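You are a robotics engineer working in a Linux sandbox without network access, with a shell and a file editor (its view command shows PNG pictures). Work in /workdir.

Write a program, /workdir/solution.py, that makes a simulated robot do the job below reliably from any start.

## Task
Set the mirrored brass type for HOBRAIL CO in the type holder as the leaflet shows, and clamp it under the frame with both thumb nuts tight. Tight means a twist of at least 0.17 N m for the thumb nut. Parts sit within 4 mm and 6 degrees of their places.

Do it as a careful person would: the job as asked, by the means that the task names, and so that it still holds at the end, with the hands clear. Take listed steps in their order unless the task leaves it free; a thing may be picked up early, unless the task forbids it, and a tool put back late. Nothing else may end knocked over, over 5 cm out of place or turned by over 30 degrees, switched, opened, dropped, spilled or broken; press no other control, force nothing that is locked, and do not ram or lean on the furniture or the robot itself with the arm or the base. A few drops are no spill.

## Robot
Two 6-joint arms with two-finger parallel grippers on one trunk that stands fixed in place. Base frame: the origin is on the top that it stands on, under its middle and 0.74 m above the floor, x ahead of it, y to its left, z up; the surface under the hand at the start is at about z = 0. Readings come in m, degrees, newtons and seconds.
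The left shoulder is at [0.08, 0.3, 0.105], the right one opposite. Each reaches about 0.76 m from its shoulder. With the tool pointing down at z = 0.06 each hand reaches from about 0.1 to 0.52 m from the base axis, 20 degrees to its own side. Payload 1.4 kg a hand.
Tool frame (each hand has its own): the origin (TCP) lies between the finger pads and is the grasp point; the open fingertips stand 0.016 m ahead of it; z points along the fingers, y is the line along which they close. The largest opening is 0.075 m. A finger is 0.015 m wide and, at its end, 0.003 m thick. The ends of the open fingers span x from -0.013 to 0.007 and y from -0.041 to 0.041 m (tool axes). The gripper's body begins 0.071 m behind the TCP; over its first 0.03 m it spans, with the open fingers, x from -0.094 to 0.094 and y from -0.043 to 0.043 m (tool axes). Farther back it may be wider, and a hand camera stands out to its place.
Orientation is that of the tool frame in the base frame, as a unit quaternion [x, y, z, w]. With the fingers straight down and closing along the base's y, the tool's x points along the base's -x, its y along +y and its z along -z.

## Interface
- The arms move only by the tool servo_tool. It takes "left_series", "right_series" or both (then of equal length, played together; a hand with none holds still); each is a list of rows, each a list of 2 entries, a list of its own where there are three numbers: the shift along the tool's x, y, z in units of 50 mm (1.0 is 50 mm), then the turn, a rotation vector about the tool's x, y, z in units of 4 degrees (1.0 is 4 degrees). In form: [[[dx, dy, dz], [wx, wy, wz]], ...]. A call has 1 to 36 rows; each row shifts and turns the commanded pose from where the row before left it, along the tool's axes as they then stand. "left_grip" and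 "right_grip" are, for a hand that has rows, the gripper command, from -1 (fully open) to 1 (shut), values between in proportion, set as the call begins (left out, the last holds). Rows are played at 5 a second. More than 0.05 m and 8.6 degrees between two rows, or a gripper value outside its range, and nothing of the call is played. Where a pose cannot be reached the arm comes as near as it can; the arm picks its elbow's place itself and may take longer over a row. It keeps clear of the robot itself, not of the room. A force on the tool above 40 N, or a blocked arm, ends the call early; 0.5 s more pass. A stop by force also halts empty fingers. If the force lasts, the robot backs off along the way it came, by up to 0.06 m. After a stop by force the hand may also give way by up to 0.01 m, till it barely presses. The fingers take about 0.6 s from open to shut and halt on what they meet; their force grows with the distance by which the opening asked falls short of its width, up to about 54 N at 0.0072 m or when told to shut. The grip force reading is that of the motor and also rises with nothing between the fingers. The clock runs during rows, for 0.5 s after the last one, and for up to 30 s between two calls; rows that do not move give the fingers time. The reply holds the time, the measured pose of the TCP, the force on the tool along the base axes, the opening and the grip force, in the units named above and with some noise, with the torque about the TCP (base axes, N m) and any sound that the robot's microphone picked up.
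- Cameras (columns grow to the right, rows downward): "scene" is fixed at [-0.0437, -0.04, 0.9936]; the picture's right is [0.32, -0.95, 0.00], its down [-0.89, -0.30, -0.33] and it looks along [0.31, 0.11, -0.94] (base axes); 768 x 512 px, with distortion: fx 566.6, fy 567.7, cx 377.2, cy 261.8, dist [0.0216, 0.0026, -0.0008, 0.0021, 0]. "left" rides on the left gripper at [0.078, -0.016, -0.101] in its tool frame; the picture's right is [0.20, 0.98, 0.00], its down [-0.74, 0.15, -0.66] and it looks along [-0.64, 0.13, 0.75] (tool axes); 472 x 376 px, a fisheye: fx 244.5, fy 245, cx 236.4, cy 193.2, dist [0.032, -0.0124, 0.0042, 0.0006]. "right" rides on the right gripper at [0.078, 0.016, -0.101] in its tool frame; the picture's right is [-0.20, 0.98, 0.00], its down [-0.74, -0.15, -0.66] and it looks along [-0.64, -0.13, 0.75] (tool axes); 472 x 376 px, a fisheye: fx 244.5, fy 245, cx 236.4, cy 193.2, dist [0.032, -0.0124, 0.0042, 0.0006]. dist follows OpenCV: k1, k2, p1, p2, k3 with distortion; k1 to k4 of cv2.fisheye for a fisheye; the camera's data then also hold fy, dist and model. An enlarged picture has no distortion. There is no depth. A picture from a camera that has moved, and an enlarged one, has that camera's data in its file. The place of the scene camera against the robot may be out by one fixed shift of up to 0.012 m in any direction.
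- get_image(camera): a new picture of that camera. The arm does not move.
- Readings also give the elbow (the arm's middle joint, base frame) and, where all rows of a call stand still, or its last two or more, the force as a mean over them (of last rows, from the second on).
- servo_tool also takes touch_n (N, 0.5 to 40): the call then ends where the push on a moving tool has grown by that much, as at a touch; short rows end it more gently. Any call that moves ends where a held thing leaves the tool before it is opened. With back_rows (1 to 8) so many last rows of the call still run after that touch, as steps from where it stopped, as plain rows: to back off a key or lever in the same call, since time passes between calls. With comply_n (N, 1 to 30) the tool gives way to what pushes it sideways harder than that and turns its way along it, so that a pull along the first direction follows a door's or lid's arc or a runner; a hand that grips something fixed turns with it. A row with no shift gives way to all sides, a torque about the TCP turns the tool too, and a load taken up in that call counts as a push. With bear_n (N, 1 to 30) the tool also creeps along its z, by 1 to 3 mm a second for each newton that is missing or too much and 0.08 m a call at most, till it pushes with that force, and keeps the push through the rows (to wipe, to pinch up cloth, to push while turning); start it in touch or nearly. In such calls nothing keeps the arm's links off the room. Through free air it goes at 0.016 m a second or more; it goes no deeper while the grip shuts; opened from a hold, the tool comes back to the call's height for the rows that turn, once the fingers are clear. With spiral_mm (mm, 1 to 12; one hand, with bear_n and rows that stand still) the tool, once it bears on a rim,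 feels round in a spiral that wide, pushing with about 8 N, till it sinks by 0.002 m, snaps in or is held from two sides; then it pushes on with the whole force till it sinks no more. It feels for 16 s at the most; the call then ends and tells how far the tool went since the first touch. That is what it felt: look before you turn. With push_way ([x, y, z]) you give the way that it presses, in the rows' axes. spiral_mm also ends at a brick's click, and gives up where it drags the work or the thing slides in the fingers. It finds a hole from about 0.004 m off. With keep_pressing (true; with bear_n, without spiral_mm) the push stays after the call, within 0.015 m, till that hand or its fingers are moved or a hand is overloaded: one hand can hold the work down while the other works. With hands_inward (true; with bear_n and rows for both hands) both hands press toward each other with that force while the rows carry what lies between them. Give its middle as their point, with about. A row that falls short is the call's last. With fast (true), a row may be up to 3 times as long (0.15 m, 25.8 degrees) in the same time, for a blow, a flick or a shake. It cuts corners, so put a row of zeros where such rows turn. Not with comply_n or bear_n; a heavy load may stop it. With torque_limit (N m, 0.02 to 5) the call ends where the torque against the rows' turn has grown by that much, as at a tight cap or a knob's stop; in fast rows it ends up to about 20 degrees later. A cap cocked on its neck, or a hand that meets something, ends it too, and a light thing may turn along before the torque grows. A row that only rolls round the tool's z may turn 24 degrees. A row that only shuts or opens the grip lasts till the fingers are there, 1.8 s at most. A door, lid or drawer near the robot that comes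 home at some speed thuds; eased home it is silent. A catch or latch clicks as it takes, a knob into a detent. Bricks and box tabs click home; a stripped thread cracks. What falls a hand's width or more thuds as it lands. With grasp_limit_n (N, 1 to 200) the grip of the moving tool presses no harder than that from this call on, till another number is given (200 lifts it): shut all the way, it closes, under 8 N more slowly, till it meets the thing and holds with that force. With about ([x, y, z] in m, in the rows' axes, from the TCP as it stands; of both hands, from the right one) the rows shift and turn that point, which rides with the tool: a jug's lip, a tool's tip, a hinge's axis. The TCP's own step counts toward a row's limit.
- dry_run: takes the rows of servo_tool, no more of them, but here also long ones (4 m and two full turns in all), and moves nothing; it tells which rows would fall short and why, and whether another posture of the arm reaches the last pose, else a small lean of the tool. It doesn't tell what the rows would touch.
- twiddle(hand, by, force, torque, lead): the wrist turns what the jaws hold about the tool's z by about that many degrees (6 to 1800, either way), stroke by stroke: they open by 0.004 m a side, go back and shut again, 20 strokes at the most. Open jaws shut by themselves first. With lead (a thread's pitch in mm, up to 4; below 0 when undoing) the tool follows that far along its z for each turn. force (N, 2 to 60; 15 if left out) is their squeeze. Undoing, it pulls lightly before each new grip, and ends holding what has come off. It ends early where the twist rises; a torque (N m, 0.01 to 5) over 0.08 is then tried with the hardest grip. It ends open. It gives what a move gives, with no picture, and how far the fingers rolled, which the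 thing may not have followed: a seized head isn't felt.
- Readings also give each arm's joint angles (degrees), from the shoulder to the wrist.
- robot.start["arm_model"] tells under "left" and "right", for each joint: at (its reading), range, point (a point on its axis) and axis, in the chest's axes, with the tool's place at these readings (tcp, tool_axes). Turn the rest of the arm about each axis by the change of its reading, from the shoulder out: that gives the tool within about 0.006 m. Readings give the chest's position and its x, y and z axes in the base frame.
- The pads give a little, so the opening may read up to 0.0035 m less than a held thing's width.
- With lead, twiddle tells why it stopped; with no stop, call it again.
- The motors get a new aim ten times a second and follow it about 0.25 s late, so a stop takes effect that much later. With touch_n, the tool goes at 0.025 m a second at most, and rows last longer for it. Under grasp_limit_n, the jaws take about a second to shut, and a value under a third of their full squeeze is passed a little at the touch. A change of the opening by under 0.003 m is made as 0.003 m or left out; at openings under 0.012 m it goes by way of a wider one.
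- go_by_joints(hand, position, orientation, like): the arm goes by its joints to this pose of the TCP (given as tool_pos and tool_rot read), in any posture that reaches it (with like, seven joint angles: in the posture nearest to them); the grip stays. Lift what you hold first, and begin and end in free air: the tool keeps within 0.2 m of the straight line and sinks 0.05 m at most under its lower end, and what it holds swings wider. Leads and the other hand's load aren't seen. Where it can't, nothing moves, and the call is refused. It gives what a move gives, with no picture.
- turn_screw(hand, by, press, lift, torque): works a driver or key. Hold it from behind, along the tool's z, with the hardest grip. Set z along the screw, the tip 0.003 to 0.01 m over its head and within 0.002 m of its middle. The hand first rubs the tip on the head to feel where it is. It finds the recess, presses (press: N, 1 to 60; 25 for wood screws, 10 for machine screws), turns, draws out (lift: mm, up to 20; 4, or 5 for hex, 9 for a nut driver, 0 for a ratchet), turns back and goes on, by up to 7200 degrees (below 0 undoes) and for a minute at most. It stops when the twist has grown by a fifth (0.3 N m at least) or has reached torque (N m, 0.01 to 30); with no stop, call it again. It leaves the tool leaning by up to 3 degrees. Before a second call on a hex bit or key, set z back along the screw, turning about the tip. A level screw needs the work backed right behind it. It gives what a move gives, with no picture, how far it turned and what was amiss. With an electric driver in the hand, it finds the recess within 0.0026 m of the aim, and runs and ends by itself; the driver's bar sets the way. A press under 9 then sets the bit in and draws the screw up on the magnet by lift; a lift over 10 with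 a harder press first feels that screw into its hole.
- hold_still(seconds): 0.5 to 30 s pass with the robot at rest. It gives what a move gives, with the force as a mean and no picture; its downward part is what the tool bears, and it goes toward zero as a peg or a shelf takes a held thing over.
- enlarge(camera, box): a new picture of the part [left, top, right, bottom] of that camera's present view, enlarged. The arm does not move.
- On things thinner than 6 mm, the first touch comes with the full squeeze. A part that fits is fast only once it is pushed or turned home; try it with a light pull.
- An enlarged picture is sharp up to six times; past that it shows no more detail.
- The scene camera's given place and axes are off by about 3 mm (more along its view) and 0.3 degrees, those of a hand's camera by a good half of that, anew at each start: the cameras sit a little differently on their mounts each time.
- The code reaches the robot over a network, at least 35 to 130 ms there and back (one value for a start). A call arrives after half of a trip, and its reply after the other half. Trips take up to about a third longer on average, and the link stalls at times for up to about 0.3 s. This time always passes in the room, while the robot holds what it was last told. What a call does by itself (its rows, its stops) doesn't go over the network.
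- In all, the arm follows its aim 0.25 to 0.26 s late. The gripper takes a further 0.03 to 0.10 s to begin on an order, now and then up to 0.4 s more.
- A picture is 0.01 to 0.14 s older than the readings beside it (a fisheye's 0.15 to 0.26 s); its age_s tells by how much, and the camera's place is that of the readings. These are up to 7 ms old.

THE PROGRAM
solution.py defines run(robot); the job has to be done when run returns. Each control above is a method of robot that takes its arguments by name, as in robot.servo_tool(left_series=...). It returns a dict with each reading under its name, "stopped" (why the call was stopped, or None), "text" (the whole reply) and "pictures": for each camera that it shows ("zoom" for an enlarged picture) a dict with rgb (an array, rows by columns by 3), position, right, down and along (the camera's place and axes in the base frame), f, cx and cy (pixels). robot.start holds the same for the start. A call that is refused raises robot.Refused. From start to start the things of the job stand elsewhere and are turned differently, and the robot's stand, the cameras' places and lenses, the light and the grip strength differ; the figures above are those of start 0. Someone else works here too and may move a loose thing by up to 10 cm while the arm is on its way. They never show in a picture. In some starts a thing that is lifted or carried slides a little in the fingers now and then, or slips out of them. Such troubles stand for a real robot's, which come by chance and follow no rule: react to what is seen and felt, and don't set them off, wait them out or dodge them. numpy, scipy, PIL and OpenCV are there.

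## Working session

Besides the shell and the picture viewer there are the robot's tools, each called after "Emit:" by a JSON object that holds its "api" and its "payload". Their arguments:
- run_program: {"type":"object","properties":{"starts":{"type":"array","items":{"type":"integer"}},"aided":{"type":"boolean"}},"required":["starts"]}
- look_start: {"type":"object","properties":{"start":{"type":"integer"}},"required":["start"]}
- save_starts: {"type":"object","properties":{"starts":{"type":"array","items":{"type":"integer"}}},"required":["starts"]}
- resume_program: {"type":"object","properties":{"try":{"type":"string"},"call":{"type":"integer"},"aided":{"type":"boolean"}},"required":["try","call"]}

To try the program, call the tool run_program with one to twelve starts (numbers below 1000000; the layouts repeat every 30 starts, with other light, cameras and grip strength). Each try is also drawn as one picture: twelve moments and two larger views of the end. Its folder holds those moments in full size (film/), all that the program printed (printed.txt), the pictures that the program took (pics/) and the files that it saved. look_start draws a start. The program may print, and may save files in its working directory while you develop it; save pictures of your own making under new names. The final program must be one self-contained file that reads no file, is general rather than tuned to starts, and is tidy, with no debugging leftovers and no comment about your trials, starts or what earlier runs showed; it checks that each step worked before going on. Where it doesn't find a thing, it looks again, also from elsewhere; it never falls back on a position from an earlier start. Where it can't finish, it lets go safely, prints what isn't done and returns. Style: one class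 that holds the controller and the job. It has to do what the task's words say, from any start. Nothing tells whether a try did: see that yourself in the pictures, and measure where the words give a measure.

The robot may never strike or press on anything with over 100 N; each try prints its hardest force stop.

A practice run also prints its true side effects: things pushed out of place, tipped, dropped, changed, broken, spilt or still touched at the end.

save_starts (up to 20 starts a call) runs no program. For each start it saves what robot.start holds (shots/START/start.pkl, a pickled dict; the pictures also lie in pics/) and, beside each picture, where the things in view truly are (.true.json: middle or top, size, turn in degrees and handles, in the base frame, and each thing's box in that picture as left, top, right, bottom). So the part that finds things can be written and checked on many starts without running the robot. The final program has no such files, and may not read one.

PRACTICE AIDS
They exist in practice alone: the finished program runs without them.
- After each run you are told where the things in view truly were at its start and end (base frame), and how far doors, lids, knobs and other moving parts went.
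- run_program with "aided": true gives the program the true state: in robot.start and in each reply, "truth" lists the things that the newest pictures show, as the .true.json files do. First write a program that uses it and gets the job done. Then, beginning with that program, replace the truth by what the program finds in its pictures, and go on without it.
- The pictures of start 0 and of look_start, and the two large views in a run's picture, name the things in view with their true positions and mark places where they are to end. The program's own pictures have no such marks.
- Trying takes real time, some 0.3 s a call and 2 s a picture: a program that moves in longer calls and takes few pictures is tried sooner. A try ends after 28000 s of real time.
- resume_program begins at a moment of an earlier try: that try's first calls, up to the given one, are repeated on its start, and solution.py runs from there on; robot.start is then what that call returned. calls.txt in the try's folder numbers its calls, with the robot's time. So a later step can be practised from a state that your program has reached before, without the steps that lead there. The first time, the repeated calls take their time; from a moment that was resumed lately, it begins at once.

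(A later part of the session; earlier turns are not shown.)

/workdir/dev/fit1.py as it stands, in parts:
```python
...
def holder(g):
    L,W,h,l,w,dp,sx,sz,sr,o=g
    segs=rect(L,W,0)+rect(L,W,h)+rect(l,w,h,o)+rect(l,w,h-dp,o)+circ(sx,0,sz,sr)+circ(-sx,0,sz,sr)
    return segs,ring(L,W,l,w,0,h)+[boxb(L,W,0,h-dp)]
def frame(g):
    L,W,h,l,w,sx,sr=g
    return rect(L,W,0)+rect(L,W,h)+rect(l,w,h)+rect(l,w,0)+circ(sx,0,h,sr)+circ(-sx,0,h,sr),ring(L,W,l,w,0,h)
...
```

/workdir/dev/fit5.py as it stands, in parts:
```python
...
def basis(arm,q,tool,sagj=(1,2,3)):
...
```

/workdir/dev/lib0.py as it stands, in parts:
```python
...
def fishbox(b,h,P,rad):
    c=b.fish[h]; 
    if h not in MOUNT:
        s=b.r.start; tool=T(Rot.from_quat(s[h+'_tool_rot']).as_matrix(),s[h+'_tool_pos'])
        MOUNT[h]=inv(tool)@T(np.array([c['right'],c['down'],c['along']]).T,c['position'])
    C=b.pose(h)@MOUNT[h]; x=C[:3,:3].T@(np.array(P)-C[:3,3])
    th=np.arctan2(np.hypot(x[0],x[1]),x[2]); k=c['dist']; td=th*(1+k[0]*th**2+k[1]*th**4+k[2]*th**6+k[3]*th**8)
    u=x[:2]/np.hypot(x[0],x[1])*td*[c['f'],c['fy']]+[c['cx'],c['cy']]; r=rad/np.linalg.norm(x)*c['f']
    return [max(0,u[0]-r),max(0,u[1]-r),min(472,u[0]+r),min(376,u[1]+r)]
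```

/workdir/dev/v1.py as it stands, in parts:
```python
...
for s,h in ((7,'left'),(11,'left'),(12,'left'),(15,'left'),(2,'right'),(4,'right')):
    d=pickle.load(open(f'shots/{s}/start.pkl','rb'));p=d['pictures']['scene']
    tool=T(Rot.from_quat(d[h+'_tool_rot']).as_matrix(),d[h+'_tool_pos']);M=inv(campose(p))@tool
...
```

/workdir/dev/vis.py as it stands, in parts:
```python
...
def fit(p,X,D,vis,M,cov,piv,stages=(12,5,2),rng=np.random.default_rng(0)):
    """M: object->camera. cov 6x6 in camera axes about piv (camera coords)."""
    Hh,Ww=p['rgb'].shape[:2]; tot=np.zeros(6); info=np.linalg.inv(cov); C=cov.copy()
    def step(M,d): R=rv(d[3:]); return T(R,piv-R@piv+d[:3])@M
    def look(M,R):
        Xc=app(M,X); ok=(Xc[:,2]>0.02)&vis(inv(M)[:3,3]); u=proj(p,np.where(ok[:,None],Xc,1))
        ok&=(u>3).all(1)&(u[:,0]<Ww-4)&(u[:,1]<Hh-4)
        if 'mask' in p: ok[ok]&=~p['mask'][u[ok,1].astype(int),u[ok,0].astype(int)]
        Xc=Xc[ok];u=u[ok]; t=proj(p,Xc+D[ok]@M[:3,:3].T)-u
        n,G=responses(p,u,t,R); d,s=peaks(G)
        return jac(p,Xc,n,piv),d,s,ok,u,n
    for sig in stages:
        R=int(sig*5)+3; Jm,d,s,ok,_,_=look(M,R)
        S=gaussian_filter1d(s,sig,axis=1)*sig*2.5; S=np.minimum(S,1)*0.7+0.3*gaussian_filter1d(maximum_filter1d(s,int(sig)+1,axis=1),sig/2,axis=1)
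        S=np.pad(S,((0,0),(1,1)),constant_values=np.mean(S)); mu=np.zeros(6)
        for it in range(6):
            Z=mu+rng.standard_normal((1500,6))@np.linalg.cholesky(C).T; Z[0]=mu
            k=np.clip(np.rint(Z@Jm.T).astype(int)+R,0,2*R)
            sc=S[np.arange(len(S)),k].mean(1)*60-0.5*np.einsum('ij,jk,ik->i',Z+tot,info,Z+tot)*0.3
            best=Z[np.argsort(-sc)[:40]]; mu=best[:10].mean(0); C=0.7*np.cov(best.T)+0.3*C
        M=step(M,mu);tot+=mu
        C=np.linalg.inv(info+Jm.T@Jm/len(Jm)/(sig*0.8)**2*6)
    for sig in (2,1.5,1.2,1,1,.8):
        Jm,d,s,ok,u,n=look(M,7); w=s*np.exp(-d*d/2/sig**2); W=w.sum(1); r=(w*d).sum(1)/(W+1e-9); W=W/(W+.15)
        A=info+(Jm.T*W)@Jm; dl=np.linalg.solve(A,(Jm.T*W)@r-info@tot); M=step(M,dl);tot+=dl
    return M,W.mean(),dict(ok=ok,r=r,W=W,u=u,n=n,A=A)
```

View /workdir/dev/a.png

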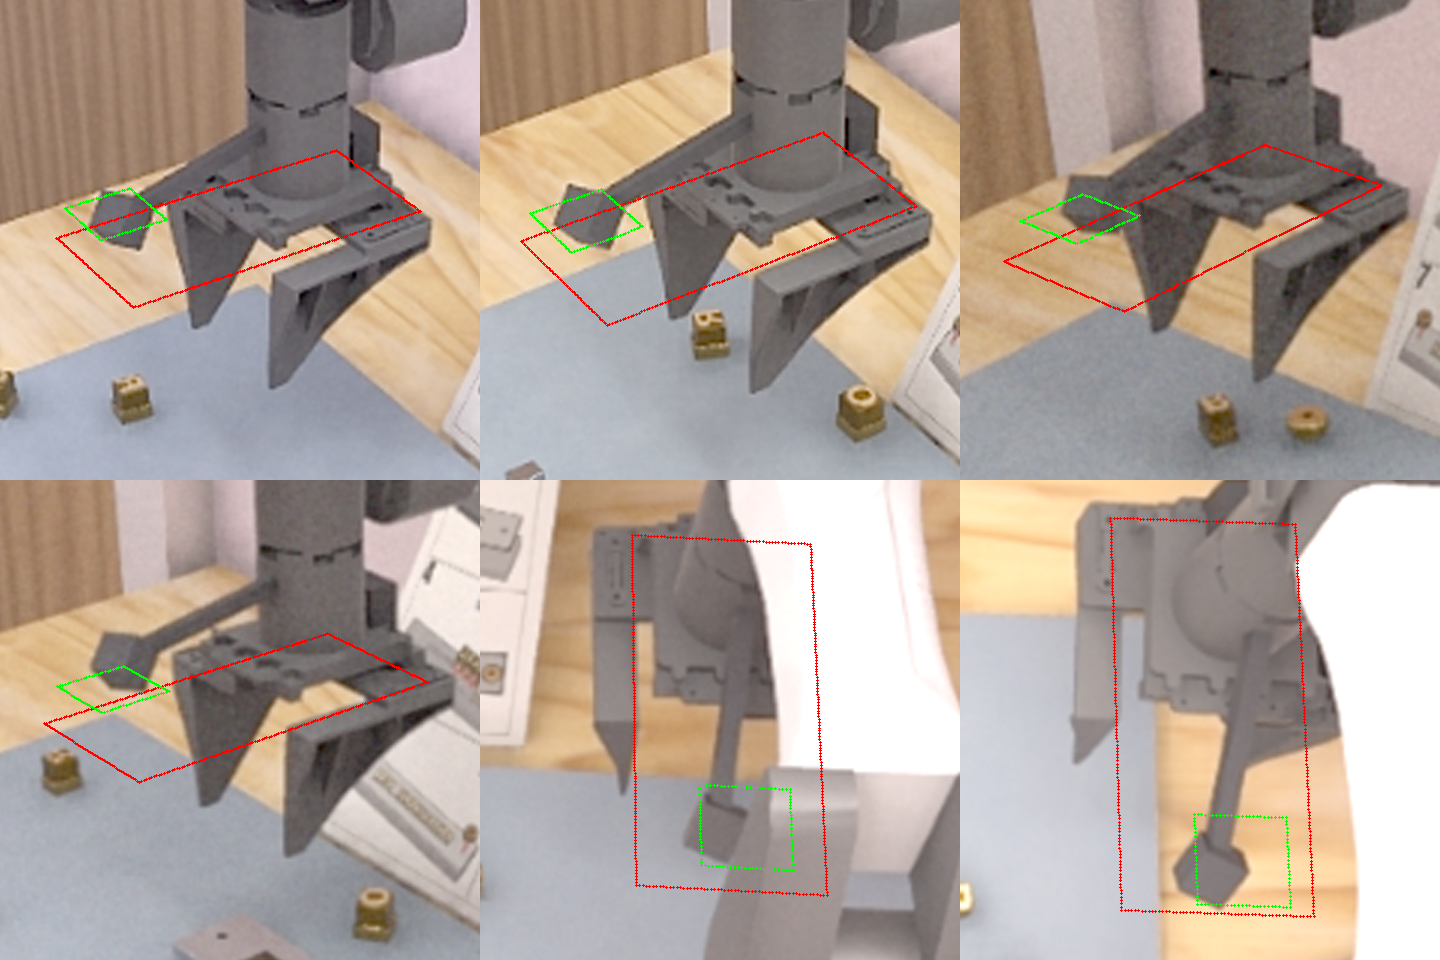

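```bash
mkdir -p /workdir/src; cd /workdir/src; cat > a_head.py <<'E'
"""Sets the mirrored type HOBRAIL CO in its holder and clamps it under the frame.

Parts are found by fitting edge models of them to the camera pictures. Every fit also
refines an estimate of the arm's joint errors, and each grasp and each placement is aimed
from a fresh look through the hand's own camera.

Lengths are in mm and angles in degrees; poses are 4x4 matrices in the base frame.
"""
import itertools
from types import SimpleNamespace as Record

import cv2
import numpy as np
from numpy.lib.stride_tricks import sliding_window_view
from scipy.ndimage import gaussian_filter1d, maximum_filter, maximum_filter1d
from scipy.spatial import ConvexHull
from scipy.spatial.transform import Rotation

HANDS = ("left", "right")
JOINTS = [0, 1, 3, 4, 5, 6]
STILL = [[0, 0, 0], [0, 0, 0]]

# The line in the leaflet's order, from the reader's right; "_" is the spacer.
LINE = "HOBRAIL_CO"
WIDTHS = {"H": 18.1, "O": 20.4, "B": 15.6, "R": 16.7, "A": 22.0, "I": 12.0, "L": 14.2, "_": 13.0, "C": 19.4}
# Outlines of the mirrored faces seen from above, as x y pairs.
GLYPHS = {
    "H": ["-7.6 7.9 -7.6 -7.9 -3.9 -7.9 -3.9 -1.1 4 -1.1 4 -7.9 7.6 -7.9 7.6 7.9 4 7.9 4 1.6 -3.9 1.6 -3.9 7.9"],
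    "O": ["0 7.9 -3.6 7.4 -6.5 5.8 -8.3 3.2 -8.9 0 -8.3 -3.2 -6.5 -5.8 -3.6 -7.4 "
          "0 -7.9 3.6 -7.4 6.5 -5.8 8.3 -3.2 8.9 0 8.3 3.2 6.5 5.8 3.6 7.4",
          "0 5.4 -2.8 4.8 -4.6 2.8 -5.2 0 -4.6 -2.8 -2.8 -4.8 0 -5.4 2.8 -4.8 4.6 -2.8 5.2 0 4.6 2.8 2.8 4.8"],
    "B": ["-3.5 7.4 -4.9 6.1 -5.5 4.5 -5.3 2.2 -3.3 .5 -5.1 -.5 -6.1 -1.9 -6.3 -4.3 -5.6 -6.2 -4.5 -7.2 "
          "-2.1 -7.9 6.4 -7.9 6.4 7.9 -1.2 7.9",
          "-3.3 -2.4 -1.6 -1 3.4 -1 3.4 -5.6 -1.5 -5.6 -3.3 -4.3", "-2.5 4.4 -1 5.5 3.4 5.5 3.4 1.5 -1 1.5 -2.4 2.4"],
    "R": ["6.9 7.9 -1.7 7.9 -3.6 7.3 -5.2 6.2 -6.2 4.3 -6 1.7 -5 0 -3 -1.4 -6.9 -7.9 -3.4 -7.9 .3 -1.9 "
          "3.9 -1.9 3.9 -7.9 6.9 -7.9", "-3 4.1 -1.3 5.4 3.9 5.4 3.9 .7 -1.3 .7 -3 2"],
    "A": ["-2.4 7.9 -9.5 -7.9 -5.6 -7.9 -3.7 -3.9 3.7 -3.9 5.6 -7.9 9.5 -7.9 2.4 7.9", "0 5.4 2.8 -1.3 -2.8 -1.3"],
    "I": ["-2.1 7.9 -2.1 -7.9 2.1 -7.9 2.1 7.9"],
    "L": ["5.6 7.9 2.5 7.9 2.5 -5.5 -5.6 -5.5 -5.6 -7.9 5.6 -7.9"],
    "C": ["-5.7 6.7 -8 3.9 -4.9 3.1 -3.8 4.5 -2.1 5.3 .2 5.5 2 5.1 3.5 3.9 4.6 1.3 4.6 -.9 3.5 -3.7 1.5 -5.1 "
          "-1 -5.4 -3.5 -4.6 -5.3 -2.5 -8.2 -3.5 -6.4 -6.1 -3 -7.6 0 -7.9 3.2 -7.4 5.8 -6 7.6 -3.4 8.3 0 "
          "7.8 3.3 6.4 5.7 4.4 7.1 1.1 8 -3.1 7.8"],
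}
BOARD_TOP, BOARD_SIZE = 12.0, (840.0, 330.0)
FOOT_DEPTH, FOOT_TOP, HEAD_DEPTH, HEAD_TOP, FACE_TOP = 22.0, 10.0, 18.6, 23.2, 25.0
HOLDER_SIZE, SLOT_SIZE, SLOT_FLOOR = (261.0, 55.5, 22.0), (174.4, 23.2), 12.0
STUD_X, STUD_TOP = 114.8, 36.0
FRAME_SIZE, WINDOW_SIZE, FRAME_REST = (257.0, 49.5, 8.0), (174.9, 20.2), 8.0
NUT_RADIUS, NUT_HEIGHT = 12.0, 15.0

# A finger's corners in the tool frame as (x, distance outward from its pad, z).
FINGER = np.array([[-4, 0, 16], [6, 0, 16], [-4, 3, 16], [6, 3, 16], [8, 0, 8], [8, 4, 8], [-15, 0, 2], [-15, 4, 2],
                   [-62, 0, -62], [-62, 22, -62], [14, 0, -62], [14, 26, -50]], float)
TIP = np.array([1.0, 0.0, 16.0])


def rotation(vector):
    return cv2.Rodrigues(np.radians(np.asarray(vector, float)))[0]


def turn_of(matrix):
    return np.degrees(Rotation.from_matrix(matrix[:3, :3]).as_rotvec())


def pose(place=(0, 0, 0), turn=(0, 0, 0)):
    """The pose at a place, turned by a rotation vector or a matrix."""
    matrix = np.eye(4)
    matrix[:3, :3] = turn if np.ndim(turn) == 2 else rotation(turn)
    matrix[:3, 3] = place
    return matrix


def inverse(matrix):
    return pose(-matrix[:3, :3].T @ matrix[:3, 3], matrix[:3, :3].T)


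def carry(matrix, points):
    return np.asarray(points, float) @ matrix[:3, :3].T + matrix[:3, 3]


def nudged(matrix, step):
    """The pose shifted by step[:3] and turned about its own origin by step[3:], in base axes."""
    return pose(matrix[:3, 3] + step[:3], rotation(step[3:]) @ matrix[:3, :3])


def difference(new, old):
    """The step for which nudged(old, step) is new."""
    return np.r_[new[:3, 3] - old[:3, 3], turn_of(new[:3, :3] @ old[:3, :3].T)]


def lever(offset):
    """Maps a small step about one point to the same step about a point at that offset."""
    matrix = np.eye(6)
    matrix[:3, 3:] = np.radians(np.cross(np.eye(3), offset).T)
    return matrix


def spread_along(matrix, deviations):
    """The covariance of a step with these deviations along and about a pose's own axes."""
    root = np.kron(np.eye(2), matrix[:3, :3]) * deviations
    return root @ root.T


def orthonormal(columns):
    u, _, vt = np.linalg.svd(np.array(columns, float).T)
    return u @ vt


def heading(vector):
    return np.degrees(np.arctan2(vector[1], vector[0]))


def wrapped(angle):
    return (angle + 180) % 360 - 180


def pointing_down(place, yaw, lean=0.0):
    """A tool pose with the fingers down, leaning forward, and the camera looking toward yaw."""
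    return pose(place, rotation([0, 0, yaw]) @ rotation([0, 180 - lean, 0]))


def rectangle(length, width, z):
    return np.array([[-length, -width, 2 * z], [length, -width, 2 * z], [length, width, 2 * z], [-length, width, 2 * z]]) / 2


def circle(x, radius, z, count=16):
    angles = np.arange(count) * 2 * np.pi / count
    radius *= 1 + 1.6 / count ** 2 * 2
    return np.c_[x + radius * np.cos(angles), radius * np.sin(angles), np.full(count, z)]


def outline(points):
    return list(zip(points, np.roll(points, -1, 0)))


def box_edges(length, width, bottom, top):
    low, high = rectangle(length, width, bottom), rectangle(length, width, top)
    return outline(low) + outline(high) + list(zip(low, high))


def box_corners(low, high):
    return np.array(list(itertools.product(*zip(low, high))), float)


def solid(points):
    """The planes that bound the convex hull of the points."""
    return np.unique(ConvexHull(points).equations.round(6) + 0.0, axis=0)


def ring_solids(outer, inner, bottom, top):
    (length, width), (gap_x, gap_y) = np.array(outer[:2]) / 2, np.array(inner) / 2
    return [solid(box_corners(low, high)) for side in (-1, 1) for low, high in (
        ((-length, side * gap_y, bottom), (length, side * width, top)),
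        ((side * gap_x, -width, bottom), (side * length, width, top)))]


def placed(solids, matrix):
    back = inverse(matrix)
    return [planes @ back for planes in solids]


def hidden(points, eye, solids):
    """Which points have a solid between them and the eye."""
    result = np.zeros(np.broadcast_shapes(points.shape, eye.shape)[:-1], bool)
    for planes in solids:
        near = points @ planes[:, :3].T + planes[:, 3] + 0.15
        far = eye @ planes[:, :3].T + planes[:, 3] + 0.15
        crossing = near / (near - far + 1e-9)
        enter = np.where(near > 0, np.where(far > 0, 2, crossing), 0).max(-1)
        result |= enter < np.where(far > 0, crossing, 1).min(-1)
    return result


def clearance(points, solids):
    """How far the nearest point stays outside the solids, at least."""
    return min(((points @ planes[:, :3].T + planes[:, 3]).max(1).min() for planes in solids), default=np.inf)


def make_shape(name, edges, solids, corners, step, flanks=()):
    """Samples a part's edges. Flanks (start, end, normal) on round faces show only on the outline."""
    points, runs, normals = [], [], []
    for start, end, normal in [(*edge, np.zeros(3)) for edge in edges] + list(flanks):
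        start, end = np.array(start, float), np.array(end, float)
        count = max(1, round(np.linalg.norm(end - start) / step))
        points += [start + (end - start) * (i + 0.5) / count for i in range(count)]
        runs += [(end - start) / count] * count
        normals += [normal] * count
    return Record(name=name, points=np.array(points), runs=np.array(runs), normals=np.array(normals),
                  solids=solids, corners=corners, glyph=None, rests=[np.eye(4)], period=180)


def round_flanks(x, radius, bottom, top):
    return [((x + radius * c, radius * s, bottom), (x + radius * c, radius * s, top), np.array([c, s, 0]))
            for c, s in zip(np.cos(np.arange(24) * np.pi / 12), np.sin(np.arange(24) * np.pi / 12))]


def resting(corners, turn):
    """The pose in which a part so turned lies on z = 0, with its middle over the origin."""
    turned = corners @ rotation(turn).T
    middle = (turned.min(0) + turned.max(0)) / 2
    return pose([-middle[0], -middle[1], -turned[:, 2].min()], turn)


def block_shape(letter):
    x, foot, head = WIDTHS[letter] / 2, FOOT_DEPTH / 2, HEAD_DEPTH / 2
    half = [(foot, 0), (foot, FOOT_TOP), (head, FOOT_TOP), (head, HEAD_TOP)]
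    profile = half + [(-y, z) for y, z in half[::-1]]
    sides = [np.array([(side, y, z) for y, z in profile]) for side in (-x, x)]
    edges = outline(sides[0]) + outline(sides[1]) + list(zip(*sides))
    loops = [np.array(text.split(), float).reshape(-1, 2) for text in GLYPHS.get(letter, [])]
    faces = [np.c_[loop, np.full(len(loop), FACE_TOP)] for loop in loops]
    solids = [solid(box_corners((-x, -foot, 0), (x, foot, FOOT_TOP))),
              solid(box_corners((-x, -head, 0), (x, head, HEAD_TOP)))]
    shape = make_shape(letter, edges + [edge for face in faces for edge in outline(face)], solids,
                       np.vstack(sides + faces[:1]), 2.2)
    shape.period = 180 if letter in "HOI_" else 360
    tipped = 90 + np.degrees(np.arctan2(foot - head, HEAD_TOP - FOOT_TOP))
    turns = [(0, 0, 0), (0, 90, 0), (tipped, 0, 0), (0, 180, 0), (0, -90, 0), (-tipped, 0, 0)]
    shape.rests = [resting(shape.corners, turn) for turn in turns[:4 if shape.period == 180 else 6]]
    shape.width, shape.plane = 2 * x, FACE_TOP if loops else HEAD_TOP
    if loops:
        mask = cv2.fillPoly(np.zeros((240, 240), np.uint8), [np.int32(loop * 10 + 120) for loop in loops], 255)
        grid = np.array(list(itertools.product(np.arange(-x + 1, x - 0.9, 0.8), np.arange(-8.4, 8.5, 0.8))))
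        cells = np.int32(grid * 10 + 120)
        shape.glyph = Record(points=np.c_[grid, np.full(len(grid), FACE_TOP)],
                             ink=cv2.GaussianBlur(mask, (0, 0), 4)[cells[:, 1], cells[:, 0]] / 255)
    return shape


def nut_shape():
    rims = [circle(0, NUT_RADIUS, z, 24) for z in (0, NUT_HEIGHT)]
    edges = outline(rims[0]) + outline(rims[1]) + outline(circle(0, 3.2, NUT_HEIGHT, 12))
    shape = make_shape("nut", edges, [solid(np.vstack(rims) * [0.99, 0.99, 1])], np.vstack(rims), 2.5,
                       round_flanks(0, NUT_RADIUS, 0, NUT_HEIGHT))
    shape.rests.append(resting(shape.corners, (90, 0, 0)))
    shape.width, shape.plane, shape.period = 2 * NUT_RADIUS, NUT_HEIGHT, 0
    return shape


def holder_shape():
    length, width, top = HOLDER_SIZE
    edges = box_edges(length, width, 0, top) + box_edges(*SLOT_SIZE, SLOT_FLOOR, top)
    solids = ring_solids(HOLDER_SIZE, SLOT_SIZE, 0, top)
    solids.append(solid(np.vstack([rectangle(length, width, z) for z in (0, SLOT_FLOOR)])))
    flanks = []
    for x in (-STUD_X, STUD_X):
        edges += outline(circle(x, 2.05, STUD_TOP, 8))
        flanks += round_flanks(x, 3, top, STUD_TOP - 1)
        solids.append(solid(np.vstack([circle(x, 2.6, top, 8), circle(x, 2.6, STUD_TOP - 1, 8)])))
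    shape = make_shape("holder", edges, solids, np.vstack([rectangle(length, width, z) for z in (0, top)]), 4, flanks)
    shape.plane = top
    return shape


def frame_shape():
    length, width, top = FRAME_SIZE
    edges = box_edges(length, width, 0, top) + box_edges(*WINDOW_SIZE, 0, top)
    edges += outline(circle(-STUD_X, 3.25, top, 12)) + outline(circle(STUD_X, 3.25, top, 12))
    shape = make_shape("frame", edges, ring_solids(FRAME_SIZE, WINDOW_SIZE, 0, top),
                       np.vstack([rectangle(length, width, z) for z in (0, top)]), 4)
    shape.plane = top
    return shape


def pad_shape(opening):
    """The outline of both pads near their tips, in the tool frame."""
    edges = [edge for y in (-opening / 2, opening / 2) for edge in
             (((-3.5, y, 16), (5.5, y, 16)), ((-4.5, y, 15.4), (-12.5, y, 6)))]
    return make_shape("pads", edges, [], FINGER, 1.0)


def hand_hulls(opening):
    """The corners of the two fingers, the gripper's body and the wrist, in the tool frame."""
    fingers = [(FINGER + [0, opening / 2, 0]) * [1, side, 1] for side in (-1, 1)]
    return fingers + [box_corners((-70, -45, -100), (42, 45, -66)), box_corners((-32, -32, -220), (32, 32, -100))]


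E
cat > b_arm.py <<'E'
class TypeSetter:
    """Controls both arms and does the job."""

    def __init__(self, robot):
        self.robot = robot
        self.state = robot.start
        self.random = np.random.default_rng(0)
        self.arms = {hand: self.make_arm(hand) for hand in HANDS}
        self.scene = Record(lens=robot.start["pictures"]["scene"], errors=np.zeros(1), spread=np.eye(1) * 8.0 ** 2)
        self.shapes = {letter: block_shape(letter) for letter in WIDTHS}
        self.shapes.update(nut=nut_shape(), holder=holder_shape(), frame=frame_shape())
        self.holder, self.frame = self.make_part("holder"), self.make_part("frame")
        self.blocks = [self.make_part(letter) for letter in LINE]
        self.nuts = [self.make_part("nut") for _ in range(2)]
        self.parts = [self.holder, self.frame] + self.blocks + self.nuts
        self.board = None

    def make_part(self, name):
        """A part's record: pose is where it lies, seat its pose in the holder once it is set."""
        return Record(shape=self.shapes[name], pose=None, rest=0, seat=None)

    # ---- Kinematics ----

    def make_arm(self, hand):
        start = self.robot.start
        model, lens = start["arm_model"][hand], start["pictures"][hand]
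        chest = pose(np.array(start["chest position"]) * 1000, orthonormal(start["chest axes"]))
        axes = np.array(model["axis"], float)[JOINTS] @ chest[:3, :3].T
        # The unknown errors: six joint offsets, the sag of three joints and a shift of the whole arm.
        deviations = np.array([2.0] * 6 + [1.0] * 3 + [6.0, 6.0, 1.5])
        return Record(zero=np.array(model["at"], float)[JOINTS], limits=np.array(model["range"], float)[JOINTS],
                      points=carry(chest, np.array(model["point"])[JOINTS] * 1000),
                      axes=axes / np.linalg.norm(axes, axis=1, keepdims=True),
                      tool=chest @ pose(np.array(model["tcp"]) * 1000, orthonormal(model["tool_axes"])),
                      lens=lens, mount=inverse(self.reading(hand)) @ self.camera_pose(lens), mount_error=np.zeros(3),
                      errors=np.zeros(12), spread=np.diag(deviations ** 2), load=None, grasp=None,
                      side=1 if hand == "left" else -1)

    def reading(self, hand):
        return pose(np.array(self.state[hand + "_tool_pos"]) * 1000,
                    Rotation.from_quat(self.state[hand + "_tool_rot"]).as_matrix())

    def joints(self, hand):
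        return np.array(self.state[hand + "_joint angles"], float)[JOINTS]

    def opening(self, hand):
        return self.state[hand + "_grip_width"] * 1000

    def forward(self, hand, joints):
        """The tool's pose at these joint angles and its change per degree of each."""
        arm, matrix = self.arms[hand], np.eye(4)
        axes, points = np.empty((6, 3)), np.empty((6, 3))
        for i in range(6):
            axes[i], points[i] = matrix[:3, :3] @ arm.axes[i], carry(matrix, arm.points[i])
            turn = rotation(arm.axes[i] * (joints[i] - arm.zero[i]))
            matrix = matrix @ pose(arm.points[i] - turn @ arm.points[i], turn)
        matrix = matrix @ arm.tool
        return matrix, np.vstack([np.radians(np.cross(axes, matrix[:3, 3] - points)).T, axes.T])

    def corrected(self, hand, joints):
        """The tool's true pose at these readings and its change with the arm's errors."""
        errors = self.arms[hand].errors
        jacobian = self.forward(hand, joints)[1]
        load = -jacobian[2, 1:4] / 5
        matrix, jacobian = self.forward(hand, joints + errors[:6] + np.r_[0, load * errors[6:9], 0, 0])
        matrix[:3, 3] += errors[9:]
        return matrix, np.hstack([jacobian, jacobian[:, 1:4] * load, np.eye(6, 3)])

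    def tool(self, hand):
        """The best estimate of the tool's true pose."""
        joints = self.joints(hand)
        return self.corrected(hand, joints)[0] @ inverse(self.forward(hand, joints)[0]) @ self.reading(hand)

    def solve(self, hand, target):
        """The joint readings that put the tool at a true pose, or None if there are none."""
        arm = self.arms[hand]
        bearing = heading(target[:2, 3] - arm.points[0, :2])
        joints = np.array([bearing * arm.axes[0, 2], 20, 85, 70, 90, 0.0])
        joints[5] = wrapped(heading(-target[:3, 0]) - bearing) * self.forward(hand, joints)[1][5, 5]
        for _ in range(20):
            matrix, jacobian = self.corrected(hand, joints)
            error = difference(target, matrix)
            if abs(error).max() < 0.02:
                return joints if self.slack(hand, joints) > 0 else None
            jacobian = jacobian[:, :6]
            step = np.linalg.solve(jacobian.T @ jacobian + 1e-3 * np.eye(6), jacobian.T @ error)
            joints = joints + step / max(1, abs(step).max() / 30)
        return None

    def slack(self, hand, joints):
        """How far the joints are from their limits."""
        limits = self.arms[hand].limits
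        return min((joints - limits[:, 0]).min(), (limits[:, 1] - joints).min())

    # ---- Motion ----

    def call(self, name, **arguments):
        reply = getattr(self.robot, name)(**arguments)
        if "t" in reply:
            self.state = reply
        return reply

    def rows(self, start, end, step):
        """Rows that lead from one pose to another in a straight line."""
        change = inverse(start) @ end
        shift, turn = change[:3, 3], turn_of(change)
        count = int(max(1, np.ceil(np.linalg.norm(shift) / step), np.ceil(np.linalg.norm(turn) / min(8, step))))
        return [[(rotation(turn * i / count).T @ shift / count / 50).tolist(), (turn / count / 4).tolist()]
                for i in range(count)]

    def play(self, hand, rows, **options):
        """Plays rows and tells whether they ran to their end."""
        for first in range(0, len(rows), 36):
            if self.call("servo_tool", **{hand + "_series": rows[first:first + 36]}, **options)["stopped"]:
                return False
        return True

    def move(self, hand, *targets, step=15, settle=1, **options):
        """Moves the tool straight through true poses."""
        here, rows = self.reading(hand), []
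        for target in targets:
            joints = self.solve(hand, target)
            there = self.reading(hand) @ inverse(self.tool(hand)) @ target if joints is None else self.forward(hand, joints)[0]
            rows += self.rows(here, there, step)
            here = there
        return self.play(hand, rows + [STILL] * settle, **options)

    def shift(self, hand, offset, **options):
        """Moves the tool by an offset along the base axes."""
        return self.move(hand, pose(offset) @ self.tool(hand), **options)

    def grip(self, hand, opening, **options):
        command = float(np.clip(1 - 2 * opening / 75, -1, 1))
        self.play(hand, [STILL] * 3, **{hand + "_grip": command}, **options)

    def travel(self, hand, target, height=85):
        """Rises, swings over to a pose by the joints and comes down on it."""
        here = self.tool(hand)
        start, end = (pose([0, 0, max(0, height - matrix[2, 3])]) @ matrix for matrix in (here, target))
        first, last = self.solve(hand, start), self.solve(hand, end)
        first = self.joints(hand) if first is None else first
        last = self.solve(hand, target) if last is None else last
        count = int(abs(last - first).max() / 6) + 1
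        way = [self.corrected(hand, first + (last - first) * i / count)[0] for i in range(count + 1)]
        for matrix in way[1:-1]:
            matrix[2, 3] = max(matrix[2, 3], height)
        return self.move(hand, *way, target, step=35, settle=2)

E
cat > c_vision.py <<'E'
    # ---- Pictures ----

    @staticmethod
    def camera_pose(picture):
        return pose(np.array(picture["position"]) * 1000, orthonormal([picture[key] for key in ("right", "down", "along")]))

    def frame_box(self, camera, points):
        """The part of a camera's view that holds the points, or None if they are out of sight."""
        lens = self.scene.lens if camera == "scene" else self.arms[camera].lens
        eye = self.camera_pose(lens) if camera == "scene" else self.tool(camera) @ self.arms[camera].mount
        local = carry(inverse(eye), points)
        radius = np.linalg.norm(local[:, :2], axis=1) + 1e-9
        angle = np.arctan2(radius, local[:, 2])
        reach = np.tan(np.minimum(angle, 1.4)) if camera == "scene" else angle * (1 + lens["dist"][0] * angle ** 2)
        pixels = local[:, :2] * (reach / radius * lens["f"])[:, None] + [lens["cx"], lens["cy"]]
        size = np.array(lens["rgb"].shape[1::-1])
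        low, high = np.clip(pixels.min(0), 0, size), np.clip(pixels.max(0), 0, size)
        if (high - low).min() < 4:
            return None
        half = np.minimum(np.maximum((high - low) / 2, size / 12), 135 if camera != "scene" else size / 2)
        middle = np.clip((low + high) / 2, half, size - half)
        return np.r_[middle - half, middle + half].clip(0).tolist()

    def shoot(self, camera, points):
        """An enlarged picture of the points, with the camera's corrected pose."""
        box = self.frame_box(camera, points)
        if box is None:
            return None
        picture = self.call("enlarge", camera=camera, box=box)["pictures"]["zoom"]
        view = Record(camera=camera, image=cv2.GaussianBlur(np.log(picture["rgb"].astype(np.float32) + 25), (0, 0), 0.6),
                      focal=picture["f"], centre=np.array([picture["cx"], picture["cy"]]), given=self.camera_pose(picture))
        self.register(view)
        return view

    def register(self, view):
        """Works out, from the present calibration, where a picture was taken and what blocks its view."""
        if view.camera == "scene":
            view.pose = pose([0, 0, self.scene.errors[0]]) @ view.given
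            view.device, view.pivot, view.basis = self.scene, view.pose[:3, 3], np.eye(6)[:, 2:3]
            view.jitter, view.blockers = np.diag([0.1, 0.1, 0.1, 0.05, 0.05, 0.01]) ** 2, []
            return
        hand = view.camera
        arm, tool = self.arms[hand], self.tool(hand)
        view.pose = tool @ pose(arm.mount_error) @ inverse(self.reading(hand)) @ view.given
        view.device, view.pivot, view.basis = arm, tool[:3, 3], self.corrected(hand, self.joints(hand))[1]
        view.jitter = np.diag([1.8, 1.8, 1.3, 0.4, 0.4, 0.4]) ** 2
        view.blockers = placed([solid(hull) - [0, 0, 0, 0.5] for hull in hand_hulls(self.opening(hand))], tool)

    @staticmethod
    def project(view, points):
        """The pixels of points, and which of them lie in the picture."""
        local = (points - view.pose[:3, 3]) @ view.pose[:3, :3]
        pixels = local[..., :2] / np.maximum(local[..., 2:], 1) * view.focal + view.centre
        inside = (local[..., 2] > 20) & (pixels > 2).all(-1) & (pixels < np.array(view.image.shape[1::-1]) - 3).all(-1)
        return pixels, inside

    @staticmethod
    def sample(view, pixels):
        return cv2.remap(view.image, pixels.astype(np.float32), None, cv2.INTER_LINEAR, borderMode=cv2.BORDER_REPLICATE)

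    @staticmethod
    def facing(shape, eye):
        """Which of a shape's edge points show from an eye given in its own frame."""
        sight = eye - shape.points
        across = abs((sight * shape.normals).sum(-1)) <= 0.13 * np.linalg.norm(sight[..., :2], axis=-1)
        return across & ~hidden(shape.points, eye, shape.solids)

    def occluders(self, view, but):
        """The solids of the hand and of the parts other than one."""
        solids = list(view.blockers)
        for part in self.parts:
            where = self.whereabouts(part)
            if part is not but and where is not None:
                solids += placed(part.shape.solids, where)
        return solids

    def whereabouts(self, part):
        for hand, arm in self.arms.items():
            if arm.load is part:
                return self.tool(hand) @ inverse(arm.grasp)
        return part.pose if part.seat is None else self.holder.pose @ part.seat

    # ---- Model fitting ----

    def edge_profiles(self, view, shape, where, shown, reach):
        """Looks for edges across each model edge: their offsets, strengths and change with the pose."""
        points = carry(where, shape.points[shown])
        pixels, inside = self.project(view, points)
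        run = self.project(view, points + shape.runs[shown] @ where[:3, :3].T)[0] - pixels
        length = np.linalg.norm(run, axis=1, keepdims=True) + 1e-6
        along = run / length
        across = along @ [[0, 1], [-1, 0]]
        grid = (pixels[:, None, None] + across[:, None, None] * np.arange(-reach - 2, reach + 3)[:, None]
                + (along * length.clip(2, 20))[:, None, None] * np.linspace(-0.4, 0.4, 5)[:, None, None])
        profile = self.sample(view, grid.reshape(len(points), -1, 2)).reshape(len(points), 5, -1, 3).mean(1)
        slope = np.sqrt(((profile[:, 2:] - profile[:, :-2]) ** 2).mean(2))
        before, here, after = slope[:, :-2], slope[:, 1:-1], slope[:, 2:]
        offsets = np.arange(-reach, reach + 1) + np.clip((before - after) / np.minimum(before - 2 * here + after, -1e-6) / 2, -0.5, 0.5)
        strengths = ((here > before) & (here >= after) & inside[:, None]) * here ** 2 / (here ** 2 + 0.05 ** 2)
        depth = np.maximum((points - view.pose[:3, 3]) @ view.pose[:3, 2], 1)[:, None]
        pull = np.c_[across * view.focal, -(across * (pixels - view.centre)).sum(1)] / depth @ view.pose[:3, :3].T
        return offsets, strengths, np.c_[pull, np.radians(np.cross(points - where[:3, 3], pull))]

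    def fit(self, view, shape, guess, spread, occluders, start=None):
        """Fits a shape's pose to the picture's edges, given a guess with a covariance; None if it is out of sight."""
        where = guess if start is None else start
        prior, eye = np.linalg.inv(spread), view.pose[:3, 3]

        def showing():
            points = carry(where, shape.points)
            shown = self.facing(shape, carry(inverse(where), eye))
            total = shown.sum()
            shown &= self.project(view, points)[1]
            shown[shown] = ~hidden(points[shown], eye, occluders)
            return shown, shown.sum() / total

        shown, share = showing()
        if shown.sum() < 16:
            return None
        jacobian = self.edge_profiles(view, shape, where, shown, 1)[2]
        scale = np.sqrt((jacobian[:, :3] ** 2).sum(1).mean())
        search = spread if start is None else np.linalg.inv(prior + jacobian.T @ jacobian / len(jacobian) * 4 / scale ** 2)
        blur = min(14, np.sqrt(np.einsum("ij,jk,ik", jacobian, search, jacobian) / len(jacobian)) / 1.5)
        while blur > 1:
            reach = int(blur * 5) + 3
            _, strengths, jacobian = self.edge_profiles(view, shape, where, shown, reach)
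            reward = (0.7 * np.minimum(gaussian_filter1d(strengths, blur) * blur * 2.5, 1)
                      + 0.3 * gaussian_filter1d(maximum_filter1d(strengths, int(blur) + 1), blur / 2))
            reward[:, [0, -1]] = reward.mean()
            step, moved = np.zeros(6), difference(where, guess)
            for _ in range(5):
                trials = step + self.random.standard_normal((700, 6)) @ np.linalg.cholesky(search).T
                trials[0] = step
                cells = np.clip(np.rint(trials @ jacobian.T).astype(int) + reach, 0, 2 * reach)
                merit = 400 * reward[np.arange(len(reward)), cells].mean(1) - (((trials + moved) @ prior) * (trials + moved)).sum(1)
                best = trials[np.argsort(-merit)[:30]]
                step, search = best[:8].mean(0), 0.7 * np.cov(best.T) + 0.3 * search
            where = nudged(where, step)
            search = np.linalg.inv(prior + jacobian.T @ jacobian / len(jacobian) * 9 / blur ** 2)
            blur /= 2.4
        shown, share = showing()
        if shown.sum() < 16:
            return None
        for width in np.array([2, 1.6, 1.3, 1.1, 1, 1, 1]) * max(0.8, scale / 4):
            offsets, strengths, jacobian = self.edge_profiles(view, shape, where, shown, int(3 * width) + 1)
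            weights = strengths * np.exp(-0.5 * (offsets / width) ** 2)
            total = weights.sum(1)
            trust = total / (total + 0.15)
            gain = min(1, 60 / len(total)) / max(0.8, scale / 4) ** 2
            information = prior + gain * (jacobian.T * trust) @ jacobian
            pull = gain * (jacobian.T * trust) @ ((weights * offsets).sum(1) / (total + 1e-9))
            where = nudged(where, np.linalg.solve(information, pull - prior @ difference(where, guess)))
        moved = difference(where, guess)
        return Record(shape=shape, pose=where, guess=guess, spread=np.linalg.inv(information), prior=spread, share=share,
                      score=np.minimum(weights.max(1) * 1.2, 1).mean(), strain=np.sqrt(moved @ prior @ moved), shown=shown, view=view)

    def view_spread(self, view, where, place, turn):
        """How far a lying part may seem to be from its guess: by its own freedom and by the camera's errors."""
        move = lever(where[:3, 3] - view.pivot)
        camera = view.basis @ view.device.spread @ view.basis.T + view.jitter
        return move @ camera @ move.T + np.diag([place, place, 0.4, 0.15, 0.15, turn]) ** 2

    def absorb(self, found):
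        """Learns the camera's errors from a fit, and returns the part's pose as it then appears."""
        view, device = found.view, found.view.device
        gain = -device.spread @ (lever(found.guess[:3, 3] - view.pivot) @ view.basis).T @ np.linalg.inv(found.prior)
        device.errors = device.errors + gain @ difference(found.pose, found.guess)
        device.spread = device.spread - gain @ (found.prior - found.spread) @ gain.T
        relative = inverse(view.pose) @ found.pose
        self.register(view)
        return view.pose @ relative

    def glyph_match(self, view, shape, where, occluders):
        """How well the block's top shows its letter, from -1 to 1."""
        points = carry(where, shape.glyph.points)
        pixels, shown = self.project(view, points)
        shown &= ~hidden(points, view.pose[:3, 3], occluders)
        if shown.mean() < 0.5:
            return 0.0
        return np.nan_to_num(np.corrcoef(self.sample(view, pixels[None, shown])[0].mean(1), shape.glyph.ink[shown])[0, 1])

    # ---- Search on a plane ----

    def edge_maps(self, view, centre, half, cell):
        """Edge strength in eight directions on the level plane through centre, in cells around it."""
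        steps = np.arange(-2 * half, 2 * half + 1) * cell / 2
        points = np.dstack([*np.meshgrid(steps, steps), np.zeros((len(steps),) * 2)]) + centre
        pixels, inside = self.project(view, points)
        image = cv2.GaussianBlur(self.sample(view, pixels), (0, 0), 0.8)
        dx, dy = (cv2.Sobel(image, cv2.CV_32F, i, 1 - i, scale=0.25) for i in (1, 0))
        power, cos, sin = (dx * dx + dy * dy).mean(2) + 1e-9, (dx * dx - dy * dy).mean(2), 2 * (dx * dy).mean(2)
        ridge = (power / cv2.dilate(power, np.ones((3, 3)))) ** 2
        strength = (inside * ridge * power / (power + 0.06 ** 2)).astype(np.float32)
        maps = []
        for angle in np.arange(8) * np.pi / 4:
            match = np.maximum(0, (cos * float(np.cos(angle)) + sin * float(np.sin(angle))) / power) ** 2
            maps.append(cv2.GaussianBlur(cv2.dilate(strength * match, np.ones((3, 3))), (0, 0), 1.0)[::2, ::2])
        return np.array(maps)

    def sweep(self, view, shape, rest, centre, yaws, radius, cell, maps=None):
        """Scores a part that rests near centre at each yaw; returns (score, pose) pairs, best first."""
        lying = np.array([pose(centre, [0, 0, yaw]) @ shape.rests[rest] for yaw in yaws])
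        eye, level = view.pose[:3, 3], centre[2] + shape.plane
        turns, places = lying[:, :3, :3], lying[:, None, :3, 3]
        shown = self.facing(shape, (eye - places) @ turns)

        def cast(points):
            points = points @ turns.transpose(0, 2, 1) + places - eye
            return ((eye + points * (level - eye[2]) / points[..., 2:] - centre) / cell)[..., :2]

        cells = cast(shape.points)
        runs = cast(shape.points + shape.runs) - cells
        weights = np.minimum(np.linalg.norm(runs, axis=-1) * cell, 4) * shown
        bins = np.rint(np.arctan2(runs[..., 1], runs[..., 0]) * 8 / np.pi + 4).astype(int) % 8
        span = int(radius / cell)
        if maps is None:
            maps = self.edge_maps(view, np.r_[centre[:2], level], span + int(abs(cells).max()) + 2, cell)
        windows = sliding_window_view(maps, (2 * span + 1,) * 2, axis=(1, 2))
        cells = np.clip(np.rint(cells).astype(int) + maps.shape[1] // 2 - span, 0, windows.shape[1] - 1)
        results = []
        for i, use in enumerate(shown):
            scores = np.tensordot(weights[i, use].astype(np.float32), windows[bins[i, use], cells[i, use, 1], cells[i, use, 0]], 1)
            row, column = np.unravel_index(scores.argmax(), scores.shape)
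            offset = np.array([column - span, row - span, 0]) * cell
            results.append((scores[row, column] / weights[i].sum(), pose(offset) @ lying[i]))
        return sorted(results, key=lambda result: -result[0])

    # ---- Calibration ----

    def calibrate_mount(self, hand):
        """Finds where the camera sits against the open fingertips."""
        arm, pads = self.arms[hand], pad_shape(self.opening(hand))
        tool = self.tool(hand)
        view = self.shoot(hand, carry(tool, box_corners((-16, -46, 0), (12, 46, 22))))
        found = self.fit(view, pads, tool, spread_along(tool, [2, 2, 2, 0.01, 0.01, 0.01]), [])
        if found is None or found.score < 0.7:
            return False
        arm.mount_error = arm.mount_error - (inverse(tool) @ found.pose)[:3, 3]
        return True

E
cat > ../dev/build.sh <<'E'
#!/bin/bash
cd /workdir; cat src/[a-z]_*.py > dev/main.py
E
chmod +x ../dev/build.sh; ../dev/build.sh; cd ..; python3 - <<'E'
import sys,pickle,time; sys.path.insert(0,'dev')
from main import *
d=pickle.load(open('shots/0/start.pkl','rb'))
t=time.time();s=TypeSetter(Record(start=d));print(time.time()-t)
print({k:len(v.points) for k,v in s.shapes.items()})
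print(s.tool('left').round(3),s.joints('left'),s.solve('left',s.tool('left')))
t=time.time()
for r in range(60,480,30): print(r,[None if (q:=s.solve('left',pointing_down([60+r,300,z],0,l))) is None else int(s.slack('left',q)) for z,l in((40,-45),(40,-25),(40,0),(85,0),(130,0),(40,20),(85,20),(150,20),(40,45))])
print((time.time()-t)/14/9); print(s.arms['left'].points,s.arms['left'].axes)
E
```

```text
0.021324634552001953
{'H': 190, 'O': 192, 'B': 183, 'R': 188, 'A': 202, 'I': 142, 'L': 156, '_': 132, 'C': 190, 'nut': 204, 'holder': 708, 'frame': 540}
[[-1.000e+00 -2.000e-03 -2.600e-02  3.969e+02]
 [-2.000e-03  1.000e+00 -4.000e-03  2.967e+02]
 [ 2.600e-02 -4.000e-03 -1.000e+00  1.103e+02]
 [ 0.000e+00  0.000e+00  0.000e+00  1.000e+00]] [ 0.4 25.8 76.4 79.2 89.8  0.5] [ 0.35242323 25.8390042  76.4039994  79.24664877 89.76340023  0.46375745]
60 [12, 17, 18, 8, None, 15, 9, None, None]
90 [10, 17, 23, 12, 2, 21, 16, 5, None]
120 [7, 17, 27, 16, 6, 23, 23, 10, 2]
150 [4, 16, 30, 19, 8, 26, 28, 15, 11]
180 [0, 14, 31, 20, 10, 29, 33, 19, 12]
210 [None, 12, 32, 21, 11, 34, 36, 22, 13]
240 [None, 9, 32, 21, 11, 39, 39, 24, 16]
270 [None, 5, 30, 20, 10, 45, 40, 26, 20]
300 [None, 0, 29, 19, 9, 51, 41, 26, 25]
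330 [None, None, 26, 16, 6, 51, 41, 26, 31]
360 [None, None, 23, 13, 3, 50, 40, 25, 37]
390 [None, None, 19, 9, None, 48, 38, 24, 43]
420 [None, None, 13, 1, None, 45, 36, 21, 50]
450 [None, None, 3, None, None, 42, 32, 16, 58]
0.0016114295475066654
[[ 59.9 299.8  64.1]
 [ 79.9 299.6 105. ]
 [194.8 298.9 342.7]
 [446.9 297.2 349.5]
 [484.6 297.  274.5]
 [444.2 297.1 240.2]] [[ 0.          0.         -1.        ]
 [ 0.00659986  0.99997822  0.        ]
 [ 0.00659986  0.99997822  0.        ]
 [ 0.00659986  0.99997822  0.        ]
 [ 0.99965815 -0.00659972 -0.02529894]
 [ 0.02529928  0.00409988  0.99967151]]
```

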